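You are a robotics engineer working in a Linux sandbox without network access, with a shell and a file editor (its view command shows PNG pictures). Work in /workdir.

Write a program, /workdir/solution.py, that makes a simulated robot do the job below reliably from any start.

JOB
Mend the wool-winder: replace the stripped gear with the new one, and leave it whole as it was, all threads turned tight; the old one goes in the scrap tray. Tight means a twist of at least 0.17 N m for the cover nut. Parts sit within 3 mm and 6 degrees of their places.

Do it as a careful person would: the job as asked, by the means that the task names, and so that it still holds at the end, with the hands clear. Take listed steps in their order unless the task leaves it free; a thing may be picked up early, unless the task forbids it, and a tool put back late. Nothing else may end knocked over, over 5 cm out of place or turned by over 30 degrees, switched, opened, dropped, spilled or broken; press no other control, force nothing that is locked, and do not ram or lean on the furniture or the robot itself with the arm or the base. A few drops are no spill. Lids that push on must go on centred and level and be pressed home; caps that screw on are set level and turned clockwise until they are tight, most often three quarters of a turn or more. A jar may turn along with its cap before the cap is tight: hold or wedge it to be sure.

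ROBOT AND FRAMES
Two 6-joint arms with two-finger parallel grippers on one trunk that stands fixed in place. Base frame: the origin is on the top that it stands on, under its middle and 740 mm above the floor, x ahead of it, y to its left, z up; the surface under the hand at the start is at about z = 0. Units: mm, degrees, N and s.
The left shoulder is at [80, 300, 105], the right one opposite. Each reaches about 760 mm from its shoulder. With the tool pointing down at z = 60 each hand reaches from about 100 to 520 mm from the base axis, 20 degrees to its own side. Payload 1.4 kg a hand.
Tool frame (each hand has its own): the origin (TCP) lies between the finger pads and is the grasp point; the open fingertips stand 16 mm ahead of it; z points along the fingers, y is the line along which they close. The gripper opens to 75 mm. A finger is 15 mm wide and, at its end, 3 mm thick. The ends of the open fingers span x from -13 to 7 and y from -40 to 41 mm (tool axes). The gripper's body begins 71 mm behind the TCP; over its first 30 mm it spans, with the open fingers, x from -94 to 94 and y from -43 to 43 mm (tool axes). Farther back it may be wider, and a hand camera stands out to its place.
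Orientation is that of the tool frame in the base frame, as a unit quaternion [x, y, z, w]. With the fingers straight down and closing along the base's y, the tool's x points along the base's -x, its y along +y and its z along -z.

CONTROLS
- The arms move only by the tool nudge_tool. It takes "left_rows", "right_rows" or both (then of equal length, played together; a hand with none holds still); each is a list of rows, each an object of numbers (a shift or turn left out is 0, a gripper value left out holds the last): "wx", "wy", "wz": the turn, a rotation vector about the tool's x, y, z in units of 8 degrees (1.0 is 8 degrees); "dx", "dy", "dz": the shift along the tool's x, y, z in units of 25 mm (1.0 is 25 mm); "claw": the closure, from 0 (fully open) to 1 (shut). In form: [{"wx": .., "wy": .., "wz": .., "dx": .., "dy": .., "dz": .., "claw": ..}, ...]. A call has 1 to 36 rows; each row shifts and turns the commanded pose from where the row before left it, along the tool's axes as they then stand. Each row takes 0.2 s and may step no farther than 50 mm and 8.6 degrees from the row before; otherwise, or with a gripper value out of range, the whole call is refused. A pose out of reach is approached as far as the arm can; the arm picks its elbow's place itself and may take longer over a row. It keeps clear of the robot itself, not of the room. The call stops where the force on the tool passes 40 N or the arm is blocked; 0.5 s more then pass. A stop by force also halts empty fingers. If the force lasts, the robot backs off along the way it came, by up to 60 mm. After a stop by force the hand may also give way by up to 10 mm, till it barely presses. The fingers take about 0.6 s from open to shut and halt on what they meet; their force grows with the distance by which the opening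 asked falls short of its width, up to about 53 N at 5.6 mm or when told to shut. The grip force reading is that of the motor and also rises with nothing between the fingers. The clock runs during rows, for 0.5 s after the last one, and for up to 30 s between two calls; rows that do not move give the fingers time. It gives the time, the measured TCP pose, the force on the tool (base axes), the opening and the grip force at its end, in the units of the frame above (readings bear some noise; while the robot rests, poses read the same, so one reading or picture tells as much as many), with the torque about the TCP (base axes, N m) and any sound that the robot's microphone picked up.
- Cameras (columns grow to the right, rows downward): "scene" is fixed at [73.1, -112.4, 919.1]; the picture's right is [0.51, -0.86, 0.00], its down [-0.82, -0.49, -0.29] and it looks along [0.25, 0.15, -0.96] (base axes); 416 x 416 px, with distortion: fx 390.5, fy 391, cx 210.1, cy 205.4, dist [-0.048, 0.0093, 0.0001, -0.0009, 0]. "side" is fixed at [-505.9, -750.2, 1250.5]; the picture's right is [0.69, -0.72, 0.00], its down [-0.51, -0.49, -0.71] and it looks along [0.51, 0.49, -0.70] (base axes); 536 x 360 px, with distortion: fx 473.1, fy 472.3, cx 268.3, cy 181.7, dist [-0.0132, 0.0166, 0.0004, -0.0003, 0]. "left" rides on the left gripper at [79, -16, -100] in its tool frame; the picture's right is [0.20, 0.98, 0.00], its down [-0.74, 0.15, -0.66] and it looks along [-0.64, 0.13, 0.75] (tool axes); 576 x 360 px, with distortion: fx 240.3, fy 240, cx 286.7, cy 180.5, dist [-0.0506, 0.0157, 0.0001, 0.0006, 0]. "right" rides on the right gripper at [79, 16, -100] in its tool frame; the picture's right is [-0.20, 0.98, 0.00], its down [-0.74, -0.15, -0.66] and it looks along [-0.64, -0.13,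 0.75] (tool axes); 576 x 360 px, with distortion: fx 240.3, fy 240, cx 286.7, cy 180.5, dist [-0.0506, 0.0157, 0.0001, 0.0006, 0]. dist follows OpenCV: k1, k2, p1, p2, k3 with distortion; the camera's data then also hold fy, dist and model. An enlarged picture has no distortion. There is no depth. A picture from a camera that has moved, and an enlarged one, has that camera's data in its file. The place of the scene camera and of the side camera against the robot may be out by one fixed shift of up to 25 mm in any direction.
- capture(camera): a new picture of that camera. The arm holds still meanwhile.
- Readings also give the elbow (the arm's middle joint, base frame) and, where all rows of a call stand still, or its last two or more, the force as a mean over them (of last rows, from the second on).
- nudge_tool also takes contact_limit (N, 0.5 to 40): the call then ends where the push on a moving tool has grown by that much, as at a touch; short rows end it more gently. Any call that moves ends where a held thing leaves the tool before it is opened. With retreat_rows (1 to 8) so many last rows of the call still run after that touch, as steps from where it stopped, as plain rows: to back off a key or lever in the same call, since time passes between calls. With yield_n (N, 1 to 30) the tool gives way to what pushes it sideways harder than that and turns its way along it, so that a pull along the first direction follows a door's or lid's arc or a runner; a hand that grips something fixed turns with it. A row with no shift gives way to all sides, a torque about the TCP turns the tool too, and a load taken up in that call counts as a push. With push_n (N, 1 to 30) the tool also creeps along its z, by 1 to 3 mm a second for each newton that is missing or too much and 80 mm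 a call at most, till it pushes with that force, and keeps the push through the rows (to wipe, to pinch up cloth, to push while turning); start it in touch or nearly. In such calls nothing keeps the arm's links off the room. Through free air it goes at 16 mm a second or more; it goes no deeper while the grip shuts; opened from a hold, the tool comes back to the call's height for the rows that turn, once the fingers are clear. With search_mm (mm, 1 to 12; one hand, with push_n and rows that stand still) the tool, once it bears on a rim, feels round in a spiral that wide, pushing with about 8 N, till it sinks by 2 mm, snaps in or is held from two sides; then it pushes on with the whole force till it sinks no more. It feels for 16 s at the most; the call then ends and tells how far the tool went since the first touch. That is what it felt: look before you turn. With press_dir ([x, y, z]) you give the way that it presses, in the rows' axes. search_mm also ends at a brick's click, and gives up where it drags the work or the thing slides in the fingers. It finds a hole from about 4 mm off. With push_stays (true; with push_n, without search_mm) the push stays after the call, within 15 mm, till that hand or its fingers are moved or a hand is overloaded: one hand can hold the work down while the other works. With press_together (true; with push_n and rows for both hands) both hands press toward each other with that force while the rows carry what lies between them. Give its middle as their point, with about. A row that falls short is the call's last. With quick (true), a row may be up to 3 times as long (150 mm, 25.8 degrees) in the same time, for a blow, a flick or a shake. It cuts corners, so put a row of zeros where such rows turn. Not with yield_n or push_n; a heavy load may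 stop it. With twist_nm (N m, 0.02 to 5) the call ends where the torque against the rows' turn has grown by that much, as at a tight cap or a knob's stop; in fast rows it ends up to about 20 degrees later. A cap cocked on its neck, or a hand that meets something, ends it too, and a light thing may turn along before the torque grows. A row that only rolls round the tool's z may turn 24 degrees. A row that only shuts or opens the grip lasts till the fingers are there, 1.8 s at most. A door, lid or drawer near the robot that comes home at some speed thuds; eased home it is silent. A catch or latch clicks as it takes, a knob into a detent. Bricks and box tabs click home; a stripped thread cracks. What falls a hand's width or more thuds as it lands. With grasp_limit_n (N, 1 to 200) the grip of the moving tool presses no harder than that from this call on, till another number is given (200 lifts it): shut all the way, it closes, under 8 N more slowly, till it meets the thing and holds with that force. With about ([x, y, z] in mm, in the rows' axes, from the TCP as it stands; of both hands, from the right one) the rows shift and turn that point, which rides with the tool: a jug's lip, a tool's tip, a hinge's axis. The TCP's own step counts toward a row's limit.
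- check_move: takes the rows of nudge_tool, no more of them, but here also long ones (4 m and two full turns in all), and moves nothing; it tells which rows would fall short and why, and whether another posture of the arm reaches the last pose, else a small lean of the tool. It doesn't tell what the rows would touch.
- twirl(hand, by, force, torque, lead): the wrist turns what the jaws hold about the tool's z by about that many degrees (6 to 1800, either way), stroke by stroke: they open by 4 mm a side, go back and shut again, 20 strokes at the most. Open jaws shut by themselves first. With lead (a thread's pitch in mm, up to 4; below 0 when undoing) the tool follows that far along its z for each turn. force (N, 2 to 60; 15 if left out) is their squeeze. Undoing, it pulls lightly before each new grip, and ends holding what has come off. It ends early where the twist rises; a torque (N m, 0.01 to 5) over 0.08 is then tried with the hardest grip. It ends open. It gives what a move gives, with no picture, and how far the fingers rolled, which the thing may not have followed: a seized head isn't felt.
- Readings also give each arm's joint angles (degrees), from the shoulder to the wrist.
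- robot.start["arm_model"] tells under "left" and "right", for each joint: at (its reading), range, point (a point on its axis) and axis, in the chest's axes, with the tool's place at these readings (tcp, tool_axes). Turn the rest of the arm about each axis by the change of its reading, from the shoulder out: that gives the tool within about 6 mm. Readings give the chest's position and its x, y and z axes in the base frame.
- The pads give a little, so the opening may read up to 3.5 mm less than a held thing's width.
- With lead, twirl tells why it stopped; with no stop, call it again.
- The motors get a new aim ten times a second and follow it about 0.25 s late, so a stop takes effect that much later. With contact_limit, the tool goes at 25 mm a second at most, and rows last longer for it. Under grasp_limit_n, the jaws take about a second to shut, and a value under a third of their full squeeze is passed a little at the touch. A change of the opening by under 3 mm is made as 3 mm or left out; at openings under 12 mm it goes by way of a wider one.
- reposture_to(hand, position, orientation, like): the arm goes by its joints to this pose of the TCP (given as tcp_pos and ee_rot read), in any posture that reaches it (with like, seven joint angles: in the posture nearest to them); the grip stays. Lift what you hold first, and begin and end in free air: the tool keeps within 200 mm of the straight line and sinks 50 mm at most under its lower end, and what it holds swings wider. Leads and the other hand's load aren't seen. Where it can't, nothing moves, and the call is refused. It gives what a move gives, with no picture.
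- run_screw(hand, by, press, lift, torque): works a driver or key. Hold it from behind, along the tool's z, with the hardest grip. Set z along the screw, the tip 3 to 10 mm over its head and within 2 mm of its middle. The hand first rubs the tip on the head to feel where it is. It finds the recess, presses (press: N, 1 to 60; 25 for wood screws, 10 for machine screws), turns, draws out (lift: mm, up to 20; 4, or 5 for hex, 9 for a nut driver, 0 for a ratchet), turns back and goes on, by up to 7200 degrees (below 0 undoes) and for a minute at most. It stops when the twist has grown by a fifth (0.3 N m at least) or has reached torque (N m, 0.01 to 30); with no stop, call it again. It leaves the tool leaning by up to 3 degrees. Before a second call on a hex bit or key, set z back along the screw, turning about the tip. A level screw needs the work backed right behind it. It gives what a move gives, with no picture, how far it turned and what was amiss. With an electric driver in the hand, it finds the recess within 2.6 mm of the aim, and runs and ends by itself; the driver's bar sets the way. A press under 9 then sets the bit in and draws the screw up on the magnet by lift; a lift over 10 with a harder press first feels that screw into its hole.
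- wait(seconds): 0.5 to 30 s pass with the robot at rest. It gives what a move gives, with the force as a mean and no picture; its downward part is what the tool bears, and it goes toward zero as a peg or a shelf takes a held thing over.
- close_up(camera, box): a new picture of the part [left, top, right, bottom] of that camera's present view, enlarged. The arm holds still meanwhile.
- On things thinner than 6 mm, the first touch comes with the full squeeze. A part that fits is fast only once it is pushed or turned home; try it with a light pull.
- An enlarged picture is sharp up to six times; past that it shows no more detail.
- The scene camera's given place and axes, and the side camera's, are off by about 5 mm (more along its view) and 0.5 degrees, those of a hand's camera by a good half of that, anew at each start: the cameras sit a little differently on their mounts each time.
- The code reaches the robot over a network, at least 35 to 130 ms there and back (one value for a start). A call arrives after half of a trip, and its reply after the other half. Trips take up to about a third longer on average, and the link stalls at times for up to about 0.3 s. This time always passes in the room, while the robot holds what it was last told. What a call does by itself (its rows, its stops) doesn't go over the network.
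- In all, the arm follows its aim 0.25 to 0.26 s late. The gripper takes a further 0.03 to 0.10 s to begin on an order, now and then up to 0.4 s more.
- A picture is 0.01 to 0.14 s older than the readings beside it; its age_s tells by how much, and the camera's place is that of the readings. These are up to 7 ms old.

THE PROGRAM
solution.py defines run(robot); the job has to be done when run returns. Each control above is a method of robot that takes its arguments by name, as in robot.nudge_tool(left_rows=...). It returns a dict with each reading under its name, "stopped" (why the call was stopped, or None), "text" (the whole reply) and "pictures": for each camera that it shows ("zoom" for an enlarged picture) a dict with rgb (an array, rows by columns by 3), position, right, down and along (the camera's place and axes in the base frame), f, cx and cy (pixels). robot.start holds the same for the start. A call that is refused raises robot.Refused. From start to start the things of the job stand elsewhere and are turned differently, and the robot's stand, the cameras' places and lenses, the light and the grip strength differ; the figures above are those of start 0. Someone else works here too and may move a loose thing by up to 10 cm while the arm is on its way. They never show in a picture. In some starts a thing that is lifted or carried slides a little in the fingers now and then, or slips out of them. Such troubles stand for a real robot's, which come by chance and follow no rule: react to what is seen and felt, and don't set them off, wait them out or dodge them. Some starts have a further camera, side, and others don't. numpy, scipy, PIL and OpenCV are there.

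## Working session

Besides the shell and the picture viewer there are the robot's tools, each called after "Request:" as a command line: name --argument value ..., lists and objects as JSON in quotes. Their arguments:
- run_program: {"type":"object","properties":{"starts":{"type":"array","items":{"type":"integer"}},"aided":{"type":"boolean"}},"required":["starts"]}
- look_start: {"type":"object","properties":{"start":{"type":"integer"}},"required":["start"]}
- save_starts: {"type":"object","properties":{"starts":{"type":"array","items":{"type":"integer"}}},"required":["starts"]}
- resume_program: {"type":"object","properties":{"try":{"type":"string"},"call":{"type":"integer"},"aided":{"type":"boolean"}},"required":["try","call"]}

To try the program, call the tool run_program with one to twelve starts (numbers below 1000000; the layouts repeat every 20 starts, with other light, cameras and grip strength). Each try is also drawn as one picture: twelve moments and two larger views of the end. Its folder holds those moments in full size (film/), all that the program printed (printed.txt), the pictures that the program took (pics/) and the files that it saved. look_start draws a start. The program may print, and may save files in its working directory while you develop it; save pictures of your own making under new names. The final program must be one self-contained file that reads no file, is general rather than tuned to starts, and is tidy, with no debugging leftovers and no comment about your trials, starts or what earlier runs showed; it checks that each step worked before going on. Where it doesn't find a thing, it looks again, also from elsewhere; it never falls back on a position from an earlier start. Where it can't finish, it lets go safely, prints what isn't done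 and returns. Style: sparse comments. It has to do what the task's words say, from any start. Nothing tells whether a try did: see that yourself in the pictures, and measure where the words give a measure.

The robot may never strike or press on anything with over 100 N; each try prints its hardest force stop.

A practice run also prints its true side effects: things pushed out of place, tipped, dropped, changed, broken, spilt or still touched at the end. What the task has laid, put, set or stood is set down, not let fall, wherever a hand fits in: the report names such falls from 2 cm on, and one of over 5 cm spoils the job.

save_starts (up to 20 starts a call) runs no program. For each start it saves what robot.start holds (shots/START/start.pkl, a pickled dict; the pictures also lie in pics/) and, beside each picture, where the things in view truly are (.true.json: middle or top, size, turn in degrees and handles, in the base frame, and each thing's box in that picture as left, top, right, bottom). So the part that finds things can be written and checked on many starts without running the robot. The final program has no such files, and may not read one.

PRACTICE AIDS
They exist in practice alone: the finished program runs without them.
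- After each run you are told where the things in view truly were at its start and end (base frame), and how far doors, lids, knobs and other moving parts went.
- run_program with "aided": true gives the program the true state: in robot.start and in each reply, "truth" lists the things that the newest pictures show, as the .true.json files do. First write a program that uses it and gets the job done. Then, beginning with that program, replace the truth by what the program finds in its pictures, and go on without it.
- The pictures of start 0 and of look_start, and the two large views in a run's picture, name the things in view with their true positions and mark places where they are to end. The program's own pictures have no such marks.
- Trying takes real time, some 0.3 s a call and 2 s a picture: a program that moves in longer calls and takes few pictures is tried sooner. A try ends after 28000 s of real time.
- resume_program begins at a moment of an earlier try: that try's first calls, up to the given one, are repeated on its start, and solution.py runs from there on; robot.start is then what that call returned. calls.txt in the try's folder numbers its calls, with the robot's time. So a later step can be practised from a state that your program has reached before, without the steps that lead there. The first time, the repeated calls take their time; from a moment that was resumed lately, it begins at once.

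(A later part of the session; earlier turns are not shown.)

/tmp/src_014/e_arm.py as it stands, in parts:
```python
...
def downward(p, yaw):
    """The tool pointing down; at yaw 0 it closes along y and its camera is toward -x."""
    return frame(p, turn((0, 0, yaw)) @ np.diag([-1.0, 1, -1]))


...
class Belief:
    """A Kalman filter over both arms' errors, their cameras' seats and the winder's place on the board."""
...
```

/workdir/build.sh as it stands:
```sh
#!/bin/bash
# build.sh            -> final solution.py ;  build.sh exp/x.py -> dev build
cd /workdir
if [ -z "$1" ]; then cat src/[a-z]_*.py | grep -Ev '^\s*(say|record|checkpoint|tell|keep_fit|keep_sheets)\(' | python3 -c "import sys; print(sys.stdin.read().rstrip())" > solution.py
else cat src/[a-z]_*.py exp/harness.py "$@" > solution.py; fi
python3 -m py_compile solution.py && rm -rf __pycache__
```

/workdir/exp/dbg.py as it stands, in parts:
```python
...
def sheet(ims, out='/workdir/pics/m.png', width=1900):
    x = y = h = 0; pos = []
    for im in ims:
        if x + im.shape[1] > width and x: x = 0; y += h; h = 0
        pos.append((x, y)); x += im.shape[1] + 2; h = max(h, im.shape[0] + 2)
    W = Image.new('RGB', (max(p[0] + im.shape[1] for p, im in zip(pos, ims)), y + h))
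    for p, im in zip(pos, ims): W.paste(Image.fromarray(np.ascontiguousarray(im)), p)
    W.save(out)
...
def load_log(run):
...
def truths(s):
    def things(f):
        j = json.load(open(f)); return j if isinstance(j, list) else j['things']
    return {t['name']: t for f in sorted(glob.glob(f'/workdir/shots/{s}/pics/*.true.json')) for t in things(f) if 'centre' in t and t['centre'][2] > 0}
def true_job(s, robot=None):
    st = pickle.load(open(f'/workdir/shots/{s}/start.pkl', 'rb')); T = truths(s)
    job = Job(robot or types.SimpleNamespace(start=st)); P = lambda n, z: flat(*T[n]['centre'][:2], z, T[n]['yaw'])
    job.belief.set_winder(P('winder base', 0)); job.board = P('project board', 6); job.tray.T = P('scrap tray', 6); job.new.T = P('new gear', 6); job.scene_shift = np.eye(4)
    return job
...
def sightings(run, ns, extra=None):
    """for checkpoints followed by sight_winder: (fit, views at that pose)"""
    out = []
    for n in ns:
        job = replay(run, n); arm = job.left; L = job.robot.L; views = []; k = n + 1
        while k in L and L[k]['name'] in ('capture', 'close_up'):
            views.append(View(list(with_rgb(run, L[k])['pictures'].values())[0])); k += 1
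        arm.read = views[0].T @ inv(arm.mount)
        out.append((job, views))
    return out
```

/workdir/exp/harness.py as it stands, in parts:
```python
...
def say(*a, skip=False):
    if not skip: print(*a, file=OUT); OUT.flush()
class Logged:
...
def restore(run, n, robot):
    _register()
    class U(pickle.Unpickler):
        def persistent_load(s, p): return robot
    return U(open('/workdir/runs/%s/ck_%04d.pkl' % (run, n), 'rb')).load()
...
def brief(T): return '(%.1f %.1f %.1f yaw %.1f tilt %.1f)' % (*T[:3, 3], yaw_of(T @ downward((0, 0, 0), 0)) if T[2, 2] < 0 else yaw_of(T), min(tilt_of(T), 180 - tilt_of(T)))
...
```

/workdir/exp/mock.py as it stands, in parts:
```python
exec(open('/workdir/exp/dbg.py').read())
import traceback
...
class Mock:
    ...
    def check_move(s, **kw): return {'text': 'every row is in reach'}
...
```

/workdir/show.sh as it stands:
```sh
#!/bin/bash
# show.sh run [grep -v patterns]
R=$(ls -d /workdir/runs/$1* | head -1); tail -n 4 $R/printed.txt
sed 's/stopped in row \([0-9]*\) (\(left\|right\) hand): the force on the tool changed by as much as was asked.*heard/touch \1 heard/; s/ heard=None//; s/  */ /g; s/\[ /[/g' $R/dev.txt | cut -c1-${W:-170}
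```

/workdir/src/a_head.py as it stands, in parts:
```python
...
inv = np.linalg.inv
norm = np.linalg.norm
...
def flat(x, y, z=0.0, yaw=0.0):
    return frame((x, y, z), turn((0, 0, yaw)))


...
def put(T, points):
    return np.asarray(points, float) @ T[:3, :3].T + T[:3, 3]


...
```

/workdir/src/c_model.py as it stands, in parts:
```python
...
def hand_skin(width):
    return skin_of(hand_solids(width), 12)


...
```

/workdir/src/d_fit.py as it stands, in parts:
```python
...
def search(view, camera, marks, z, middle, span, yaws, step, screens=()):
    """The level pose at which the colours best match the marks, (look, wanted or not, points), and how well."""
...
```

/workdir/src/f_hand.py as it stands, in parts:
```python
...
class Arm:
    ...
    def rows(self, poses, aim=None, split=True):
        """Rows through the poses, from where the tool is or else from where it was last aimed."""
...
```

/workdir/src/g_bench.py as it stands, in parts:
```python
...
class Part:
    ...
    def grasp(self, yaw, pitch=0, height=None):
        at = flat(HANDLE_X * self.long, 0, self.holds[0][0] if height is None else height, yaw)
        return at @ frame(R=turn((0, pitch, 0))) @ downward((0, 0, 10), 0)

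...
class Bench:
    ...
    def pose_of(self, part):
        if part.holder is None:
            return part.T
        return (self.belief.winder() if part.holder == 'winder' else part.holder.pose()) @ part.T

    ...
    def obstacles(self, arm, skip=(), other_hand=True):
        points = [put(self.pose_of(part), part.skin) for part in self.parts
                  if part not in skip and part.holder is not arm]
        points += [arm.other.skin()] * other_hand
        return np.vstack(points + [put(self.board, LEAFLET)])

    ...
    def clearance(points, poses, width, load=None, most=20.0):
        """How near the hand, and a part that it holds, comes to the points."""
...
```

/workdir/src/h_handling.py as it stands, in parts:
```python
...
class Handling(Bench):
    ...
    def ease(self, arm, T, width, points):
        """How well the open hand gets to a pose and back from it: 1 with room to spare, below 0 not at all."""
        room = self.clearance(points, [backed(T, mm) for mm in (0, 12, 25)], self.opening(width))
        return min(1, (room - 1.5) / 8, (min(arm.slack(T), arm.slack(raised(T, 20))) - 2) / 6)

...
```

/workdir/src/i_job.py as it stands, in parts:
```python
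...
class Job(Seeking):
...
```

```bash
cd /workdir; cat > /tmp/d1.py <<'EOF'
exec(open('/workdir/exp/dbg.py').read())
R = types.SimpleNamespace(n=0)
job = restore('015_start25', 1228, R); part = job.cone; arm = job.left
g = part.grasp(0, 0, 38); T = part.T @ g
print(brief(part.T), job.clearance(part.skin, [g], 36), [(p.name, brief(job.pose_of(p))) for p in job.parts if p.holder is None])
print([round(job.ease(arm, part.T @ part.grasp(y), 30, job.obstacles(arm, [part], False)), 1) for y in range(0, 360, 30)])
X = []
for d in sorted(glob.glob('runs/015*')):
    ck = sorted(glob.glob(d + '/ck_*'))[-1]
    job = restore(d[5:], int(ck[-8:-4]), R); X += [job.belief.x[:18], job.belief.x[18:36]]
X = np.array(X); print('rms', np.sqrt((X ** 2).mean(0))); print('max', np.abs(X).max(0)); print('mean', X.mean(0)); print(np.r_[Belief.ARM, Belief.SEAT])
print(restore('015_start31', 40, R).belief.x[18:36]); print(X[15])
L = {l['n']: l for l in load_log('015_start30')}
ims = [np.array(Image.open(L[n]['file']).convert('RGB')) for n in sorted(L) if 485 < n < 575 and L[n]['name'] == 'close_up' and L[n]['kw']['box'][2] - L[n]['kw']['box'][0] < 330]
ns = [n for n in sorted(L) if 485 < n < 575 and L[n]['name'] == 'close_up' and L[n]['kw']['box'][2] - L[n]['kw']['box'][0] < 330]
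out = []
for n, im in zip(ns, ims):
    if (im.mean(2) < 45).mean() < 0.02: continue
    im = np.ascontiguousarray((255 * (im[:, 110:-110] / 255.) ** 0.6).astype(np.uint8)); im = cv2.resize(im, None, fx=.75, fy=.75); cv2.putText(im, str(n), (3, 14), 0, .5, (255, 255, 0), 1); out.append(im)
sheet(out[-28:])
EOF
python3 /tmp/d1.py
```

```text
(238.4 345.1 7.4 yaw -73.9 tilt 0.3) -1.3269305070755983 [('cone', '(238.4 345.1 7.4 yaw -73.9 tilt 0.3)'), ('stripped gear', '(319.8 -234.5 9.6 yaw -119.9 tilt 1.0)'), ('scrap tray', '(316.1 -233.7 6.0 yaw -91.5 tilt 0.0)')]
[1, 1, 1, 1, 1, 1, 1, 1, -4.3, -10.6, -4.1, 1]
rms [1.05 0.5  0.54 2.04 1.36 1.97 0.42 0.3  0.65 0.23 0.76 1.43 0.39 0.11 0.28 0.18 0.18 0.18]
max [2.15 1.07 1.44 3.58 2.93 4.22 0.83 0.68 2.18 0.66 1.16 3.2  0.97 0.2  0.74 0.54 0.3  0.35]
mean [-0.19  0.14  0.08 -0.14  0.12  0.74  0.27  0.15  0.14 -0.03 -0.68  0.29 -0.28  0.02 -0.15  0.01 -0.06 -0.05]
[0.4  0.6  0.6  1.8  1.8  1.8  0.6  0.6  0.6  0.3  0.3  2.   0.25 0.2  0.5  0.3  0.3  0.3 ]
[ 0.26 -0.07 -0.14 -2.73 -1.14 -3.19  0.03 -0.16 -0.02 -0.02 -0.09 -0.39 -0.11  0.03  0.02  0.16 -0.39 -0.14]
[-0.42  0.14 -0.18  1.49  0.67 -0.23  0.19  0.02  0.28 -0.31 -0.22 -0.51 -0.17  0.08 -0.08  0.13 -0.22 -0.15]
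```

View /workdir/pics/m.png

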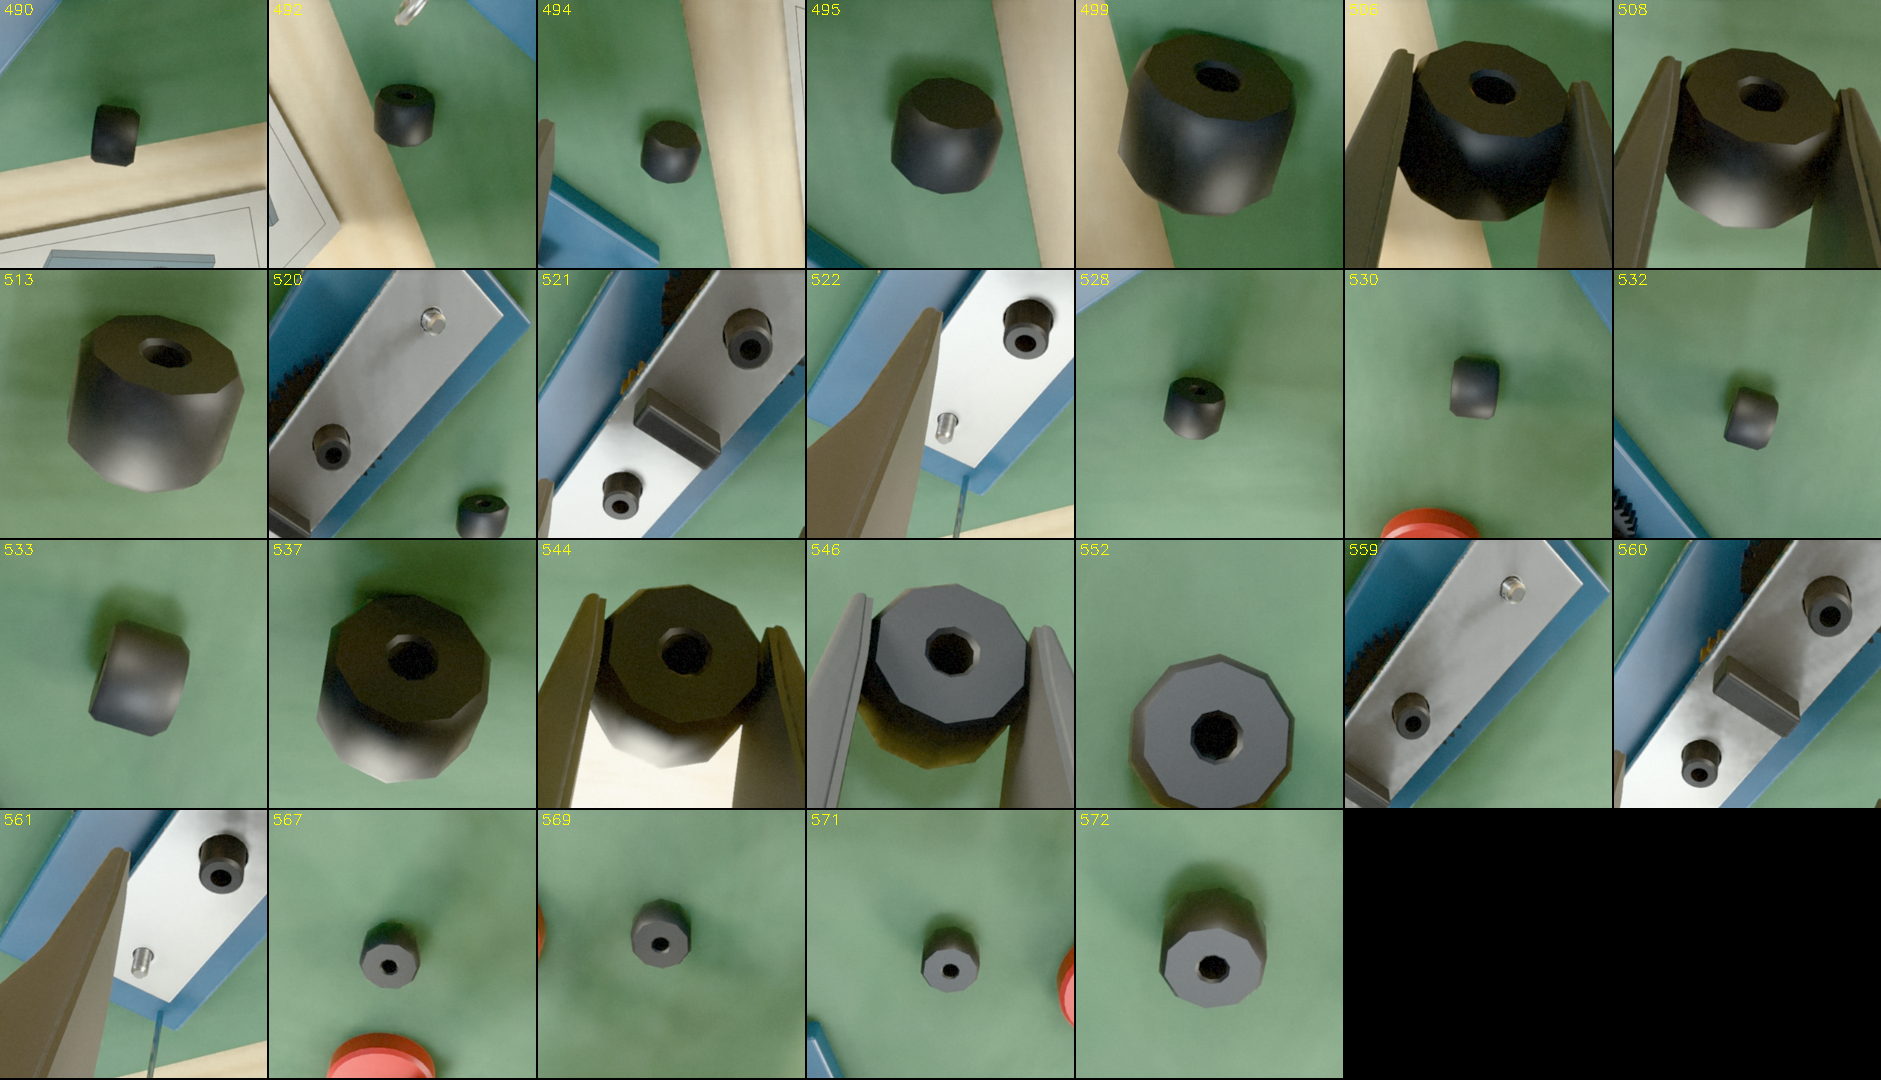

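```bash
cd /workdir; cat > exp/e10.py <<'EOF'

def run(robot):
    import re
    job = Job(Logged(robot)); out = []
    for arm in job.arms:
      for az in ((-80, -45, -15, 20) if arm is job.left else (15, 70)):
        for z in (30, 65, 110, 155):
            line = []
            for roll in (-110, -80, -50, -25, 0, 25, 50, 80, 110):
                def pose(r): return downward(put(flat(*arm.foot, z, az), (r, 0, 0)), az + roll)
                radii = np.linspace(230, 70, 33)
                lead = arm.line(arm.pose(), pose(235), 900, 200)
                try: rows = arm.rows(lead + [pose(r) for r in radii], split=False)
                except Setback: line.append(-1); continue
                t = robot.check_move(**{arm.name + '_rows': rows})['text']
                m = re.search(r'row (\d+): ([^;]*);', t)
                k = int(m.group(1)) - len(lead) - 1 if m else None
                line.append('%s%s' % (int(radii[k]) if k is not None and k >= 0 else k, m.group(2).replace("the arm would meet the robot's body", '')[:7] if m else ''))
                out.append((arm.name, az, z, roll, line[-1], t))
            say(arm.name, az, z, *line)
    pickle.dump(out, open('guard.pkl', 'wb'))
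EOF
./build.sh exp/e10.py
```

```text
(no output)
```

Request:
run_program --starts '[35]' --aided true

```text
start 35: the program ran to its end; ended at 25 s after 216 calls; force stops 0; side effects: none; picture: runs/016_start35/film.png
truly, at the start (base frame, mm): winder base middle [224.0, 164.0, 52.0], turned -79.0 degrees; gear cover middle [221.0, 179.0, 48.0], turned -79.0 degrees; drive gear middle [214.0, 215.0, 38.0], turned -79.0 degrees; new gear middle [228.0, -285.0, 15.0], turned -98.0 degrees; cover nut middle [204.0, 268.0, 53.0], turned -79.0 degrees; cover nut middle [238.0, 89.0, 53.0], turned -79.0 degrees; hand wheel middle [214.0, 215.0, 65.0], turned -79.0 degrees; winding cone middle [228.0, 141.0, 84.0], turned -68.0 degrees; stripped gear middle [223.0, 171.0, 29.0], turned -72.0 degrees; scrap top [371.0, -324.0, 10.0], turned -87.0 degrees; scrap tray middle [371.0, -324.0, 17.0], turned -87.0 degrees; winder leaflet middle [576.0, -132.0, 133.0], turned -87.0 degrees; project board middle [296.0, -32.0, 3.0], turned -87.0 degrees
truly, at the end (base frame, mm): winder base middle [224.0, 164.0, 52.0], turned -79.0 degrees; gear cover middle [221.0, 179.0, 48.0], turned -79.0 degrees; drive gear middle [214.0, 215.0, 38.0], turned -79.0 degrees; new gear middle [228.0, -285.0, 15.0], turned -98.0 degrees; cover nut middle [204.0, 268.0, 53.0], turned -79.0 degrees; cover nut middle [238.0, 89.0, 53.0], turned -79.0 degrees; hand wheel middle [214.0, 215.0, 65.0], turned -79.0 degrees; winding cone middle [228.0, 141.0, 84.0], turned -68.0 degrees; stripped gear middle [223.0, 171.0, 29.0], turned -72.0 degrees; scrap top [371.0, -324.0, 10.0], turned -87.0 degrees; scrap tray middle [371.0, -324.0, 17.0], turned -87.0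 degrees; winder leaflet middle [576.0, -132.0, 133.0], turned -87.0 degrees; project board middle [296.0, -32.0, 3.0], turned -87.0 degrees
```

```bash
cd /workdir; cat runs/016_start35/dev.txt; python3 -c "
import pickle; o=pickle.load(open('runs/016_start35/guard.pkl','rb')); print(o[85][:5], o[85][5][:900])
st=pickle.load(open('shots/15/start.pkl','rb')); import numpy as np; print(np.round(st['arm_model']['left']['point']), st['arm_model']['left']['range'])"
```

```text
left -80 30 -1 -1 -1 -1 155 95 130 155 160
left -80 65 145 150 140 135 135 90 130 150 150
left -80 110 110 100 95 80 90 75 95 105 110
left -80 155 160joint 4 135joint 4 115joint 4 110joint 4 105joint 4 105joint 4 115joint 4 135joint 4 160joint 4
left -45 30 140 130 125 150 155 95 100 125 135
left -45 65 130 120 115 135 135 75 100 120 130
left -45 110 110 105 95 80 90 75 95 105 110
left -45 155 160joint 4 135joint 4 115joint 4 110joint 4 105joint 4 105joint 4 115joint 4 135joint 4 160joint 4
left -15 30 135 125 105 150 155 90 100 125 135
left -15 65 130 120 100 130 135 75 100 120 130
left -15 110 110 100 95 80 90 75 95 105 110
left -15 155 160joint 4 135joint 4 115joint 4 105joint 4 105joint 4 105joint 4 115joint 4 135joint 4 160joint 4
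left 20 30 135 125 105 155 155 90 100 125 135
left 20 65 130 120 100 135 135 75 100 120 130
left 20 110 110 105 95 80 90 75 95 105 110
left 20 155 160joint 4 135joint 4 120joint 4 105joint 4 105joint 4 110joint 4 115joint 4 135joint 4 160joint 4
right 15 30 135 125 100 95 155 150 105 125 135
right 15 65 130 120 100 75 135 130 100 120 130
right 15 110 110 105 95 75 90 80 95 105 110
right 15 155 160joint 4 135joint 4 115joint 4 105joint 4 105joint 4 110joint 4 115joint 4 135joint 4 160joint 4
right 70 30 155 145 105 95 155 150 150 155 165
right 70 65 145 140 105 90 135 135 140 140 140
right 70 110 110 105 95 75 90 80 95 105 110
right 70 155 160joint 4 135joint 4 120joint 4 105joint 4 105joint 4 105joint 4 115joint 4 135joint 4 160joint 4
('left', -15, 65, 0, '135') left hand would fall short: row 22, 23, 24, 25, 26, 27, 28, 29, 30, 31, 32, 33, 34, 35 (row 22: the arm would meet the robot's body; short by 5.0 mm and 0.0 degrees; no clear posture reaches the last pose from here; it does with the tool turned by [26.0, 15.0, 0.0] degrees about the base axes)
[[ 60. 300. -41.]
 [ 80. 300.   0.]
 [ 80. 300.   0.]
 [190. 299. 240.]
 [442. 298. 256.]
 [482. 298. 182.]
 [443. 298. 147.]] [[-148.0, 173.0], [-88.0, 118.0], [0.0, 0.0], [2.0, 175.0], [-88.0, 88.0], [2.0, 178.0], [-118.0, 118.0]]
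```

```bash
cd /workdir; cat > /tmp/d2.py <<'EOF'
exec(open('/workdir/exp/dbg.py').read())
job = true_job(15); o = pickle.load(open('runs/016_start35/guard.pkl','rb')); arm = job.left
for hz in (90, 105, 120):
  for off in (0, 20):
    print(hz, off)
    for z in (30, 65, 110):
        line = []
        for name, az, zz, roll, r, t in o:
            if name == 'left' and az == -15 and zz == z:
                T = downward(put(flat(*arm.foot, z, az), (int(r), 0, 0)), az + roll)
                S = put(flat(*arm.foot, hz, az), (off, 0, 0))
                line.append(int(norm(put(T, hand_skin(40)) - S, axis=1).min()))
        print('  ', z, line)
EOF
python3 /tmp/d2.py
python3 - <<'EOF'
exec(open('/workdir/exp/dbg.py').read())
for s in range(20):
    T = truths(s); b = T['project board']; l = T.get('winder leaflet')
    if l:
        B = flat(*b['centre'][:2], 0, b['yaw']); Lf = flat(*l['centre'][:2], 0, l['yaw'])
        print(s, l.get('size'), np.round(put(inv(B) @ Lf, [(-l['size'][0]/2, -l['size'][1]/2, 0), (l['size'][0]/2, -l['size'][1]/2, 0)])[:, :2].ravel()))
EOF
```

```text
90 0
   30 [78, 75, 51, 51, 59, 22, 48, 75, 78]
   65 [79, 76, 66, 63, 66, 57, 66, 76, 79]
   110 [82, 75, 72, 66, 85, 62, 72, 80, 82]
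90 20
   30 [60, 55, 38, 35, 41, 22, 35, 55, 60]
   65 [62, 58, 48, 58, 58, 40, 48, 58, 62]
   110 [63, 55, 53, 47, 66, 43, 53, 60, 63]
105 0
   30 [79, 75, 47, 46, 55, 8, 43, 75, 79]
   65 [75, 73, 59, 50, 54, 42, 59, 73, 75]
   110 [76, 72, 70, 65, 84, 60, 70, 76, 76]
105 20
   30 [60, 55, 32, 28, 35, 7, 28, 55, 60]
   65 [57, 53, 44, 43, 44, 39, 44, 53, 57]
   110 [59, 52, 50, 46, 65, 42, 50, 57, 59]
120 0
   30 [79, 75, 46, 46, 55, 4, 42, 75, 79]
   65 [74, 71, 50, 38, 44, 27, 50, 71, 74]
   110 [69, 65, 66, 64, 72, 59, 66, 70, 69]
120 20
   30 [60, 55, 31, 27, 35, 5, 27, 55, 60]
   65 [55, 51, 38, 29, 30, 27, 38, 51, 55]
   110 [53, 48, 48, 46, 65, 42, 48, 53, 53]
0 [420.0, 193.0, 265.0] [-183.  166.  237.  166.]
1 [420.0, 193.0, 265.0] [-202.  170.  218.  177.]
2 [420.0, 193.0, 265.0] [-179.  163.  241.  177.]
3 [420.0, 193.0, 265.0] [-306.  176.  113.  191.]
4 [420.0, 193.0, 265.0] [-192.  196.  227.  174.]
5 [420.0, 193.0, 265.0] [-275.  168.  145.  168.]
6 [420.0, 193.0, 265.0] [-262.  164.  158.  164.]
7 [420.0, 193.0, 265.0] [-139.  189.  280.  167.]
8 [420.0, 193.0, 265.0] [-201.  184.  218.  169.]
9 [420.0, 193.0, 265.0] [-308.  160.  112.  175.]
10 [420.0, 193.0, 265.0] [-93. 177. 326. 192.]
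11 [420.0, 193.0, 265.0] [-210.  176.  210.  169.]
12 [420.0, 193.0, 265.0] [-284.  181.  136.  203.]
13 [420.0, 193.0, 265.0] [-243.  210.  176.  181.]
14 [420.0, 193.0, 265.0] [-258.  172.  162.  172.]
15 [420.0, 193.0, 265.0] [-95. 178. 325. 178.]
16 [420.0, 193.0, 265.0] [-227.  206.  191.  169.]
17 [420.0, 193.0, 265.0] [-231.  168.  189.  160.]
18 [420.0, 193.0, 265.0] [-191.  190.  228.  168.]
19 [420.0, 193.0, 265.0] [-256.  171.  164.  171.]
```

```bash
cd /workdir; grep -h -A3 "candidates" runs/015_start27/dev.txt runs/015_start35/dev.txt runs/015_start31/dev.txt | sed 's/  */ /g; s/array//g' | cut -c1-230 | head -24; W=150 ./show.sh 015_start35 | grep -A22 -m1 "fetch" | grep -v "truth winder\|winder left"
```

```text
 candidates [('1.26', ([446.1 , -21.78, 53. ])), ('0.92', ([375.64, 185.78, 19. ])), ('0.67', ([ 198.89, -601.66, 19. ])), ('0.62', ([228.32, -13.01, 19. ]))]
== checkpoint 457 sheets cover nut [446.1 -21.78 53. ] t=761
== checkpoint 465 sheets cover nut [375.64 185.78 19. ] t=782
 shapes [('1.15', '(374.5 196.8 5.7 yaw 40.4 tilt 4.2)', '4'), ('1.15', '(374.5 196.8 5.7 yaw 40.3 tilt 3.8)', '4'), ('1.07', '(381.9 195.1 13.1 yaw 40.4 tilt 60.0)', '60'), ('1.14', '(375.0 196.8 5.1 yaw 41.1 tilt 5.9)', '6')]
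--
 candidates [('1.29', ([297.19, 181.22, 15. ])), ('1.24', ([446.1 , -21.78, 53. ])), ('0.53', ([311.64, 185.78, 7. ])), ('0.43', ([104.84, 296.1 , 19. ]))]
== checkpoint 496 sheets cover nut [297.19 181.22 15. ] t=834
 shapes [('1.63', '(296.0 189.9 5.7 yaw 39.3 tilt 3.0)', '3'), ('1.62', '(296.4 189.3 4.9 yaw 40.1 tilt 0.9)', '1'), ('1.40', '(300.8 183.1 16.0 yaw 33.3 tilt 89.8)', '90'), ('1.52', '(287.9 193.2 20.9 yaw -96.9 tilt 67.5)', '113'
 sight 497 cover nut 0.77 120 [ 0.92 0.49 1.52 -2.66 0.11 -1.04] (296.4 190.8 7.2 yaw 38.3 tilt 0.4)
--
 candidates [('0.99', ([231.18, 84.73, 15. ])), ('0.96', ([233.66, 86.6 , 15. ])), ('0.80', ([ 84.94, 308.29, 19. ])), ('0.74', ([ 94.09, 429.5 , 19. ]))]
== checkpoint 360 sheets cover nut [231.18 84.73 15. ] t=603
 shapes [('0.95', '(231.2 79.1 43.3 yaw 92.3 tilt 3.0)', '3'), ('0.87', '(236.5 73.7 49.0 yaw 88.9 tilt 68.5)', '68'), ('0.94', '(231.7 79.2 43.1 yaw 93.8 tilt 3.2)', '3'), ('0.95', '(231.8 79.3 43.1 yaw 91.0 tilt 3.5)', '4')]
 sight 361 cover nut 0.77 37 [-1.01 0.54 0.06 1.63 2.33 1.45] (231.3 78.3 43.2 yaw 92.4 tilt 3.6)
--
 candidates [('1.09', ([235.18, 84.73, 15. ])), ('1.05', ([233.66, 86.6 , 15. ])), ('0.67', ([358.66, -10.55, 19. ])), ('0.56', ([ 84.27, 304.96, 19. ]))]
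== checkpoint 397 sheets cover nut [235.18 84.73 15. ] t=657
 shapes [('0.98', '(232.2 78.5 43.1 yaw 78.5 tilt 2.0)', '2'), ('0.89', '(237.3 72.5 48.4 yaw 76.4 tilt 66.1)', '66'), ('0.99', '(232.4 78.1 42.8 yaw 78.1 tilt 0.4)', '0'), ('0.98', '(231.9 78.8 43.0 yaw 76.7 tilt 1.5)', '1')]
 sight 398 cover nut 0.77 17 [ 0.06 -0.11 -0.08 -0.28 0.13 0.05] (232.5 78.2 42.7 yaw 78.1 tilt 0.7)
--
 candidates [('1.02', ([235.18, 84.73, 15. ])), ('1.01', ([237. , 85.94, 15. ])), ('0.67', ([358.66, -10.55, 19. ])), ('0.59', ([ 84.67, 306.16, 19. ]))]
== checkpoint 432 sheets cover nut [235.18 84.73 15. ] t=710
 shapes [('0.97', '(232.1 77.7 43.5 yaw 78.1 tilt 3.0)', '3'), ('0.87', '(237.6 72.8 48.2 yaw 75.7 tilt 64.7)', '65'), ('0.96', '(232.0 78.5 43.1 yaw 75.5 tilt 1.4)', '1'), ('0.97', '(232.5 78.0 43.6 yaw 77.7 tilt 2.3)', '2')]
 wide 0.00 0.74
 fetch left pitch 0 (230.6 79.5 64.1 yaw -57.6 tilt 3.6) 24
 wide 0.00 0.68
 sight 365 cover nut 0.68 21 [0.45 -0.15 -1.09 5.16 -0.6 -13.8 ] (231.5 78.7 42.1 yaw 78.5 tilt 3.8)
 at grasp [0.03 0.43 0.37 -0. -0.3 -0. ] [2.6 -0.9 -0.1]
 [373] touch 4
 [374] touch 4
 [375] touch 3
SETBACK the cover nut is caught
 truth cover nut [112.0, 388.0, 12.0] -146.0 88 [-6.0, 30.0]
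 truth cover nut [241.0, 84.0, 53.0] -81.0 0 [44.0, 62.0]
== checkpoint 379 setback t=629
 candidates [('1.09', array([235.18, 84.73, 15. ])), ('1.05', array([233.66, 86.6 , 15. ])), ('0.67', array([358.66, -10.55, 19. ])), ('0.56', array([
== checkpoint 397 sheets cover nut [235.18 84.73 15. ] t=657
 shapes [('0.98', '(232.2 78.5 43.1 yaw 78.5 tilt 2.0)', '2'), ('0.89', '(237.3 72.5 48.4 yaw 76.4 tilt 66.1)', '66'), ('0.99', '(232.4 78.1 42.8 yaw 
 sight 398 cover nut 0.77 17 [0.06 -0.11 -0.08 -0.28 0.13 0.05] (232.5 78.2 42.7 yaw 78.1 tilt 0.7)
 truth cover nut [112.0, 388.0, 12.0] -146.0 88 [-6.0, 30.0]
 truth cover nut [241.0, 84.0, 53.0] -81.0 0 [44.0, 62.0]
 fetch left pitch 0 (232.3 78.3 63.7 yaw -31.9 tilt 0.7) 24
 wide 0.00 0.79
 sight 402 cover nut 0.79 23 [1.72 0.23 -0.11 -0.03 -0.19 0.13] (232.6 79.9 42.6 yaw 78.3 tilt 0.7)
 at grasp [0.19 -0.08 0.77 0.23 0.02 -0.23] [0.8 -1.8 -0.2]
```

```bash
cd /workdir && ls && wc -l src/* && cat build.sh
```

```text
build.sh
exp
mont.py
pics
runs
shots
show.sh
solution.py
src
start0
   74 src/a_head.py
  163 src/b_shapes.py
   64 src/c_model.py
  218 src/d_fit.py
   12 src/d_marks.py
   69 src/d_outline.py
  124 src/e_arm.py
  187 src/f_hand.py
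  206 src/g_bench.py
  317 src/h_handling.py
  172 src/h_seeking.py
  387 src/i_job.py
 1993 total
#!/bin/bash
# build.sh            -> final solution.py ;  build.sh exp/x.py -> dev build
cd /workdir
if [ -z "$1" ]; then cat src/[a-z]_*.py | grep -Ev '^\s*(say|record|checkpoint|tell|keep_fit|keep_sheets)\(' | python3 -c "import sys; print(sys.stdin.read().rstrip())" > solution.py
else cat src/[a-z]_*.py exp/harness.py "$@" > solution.py; fi
python3 -m py_compile solution.py && rm -rf __pycache__
```

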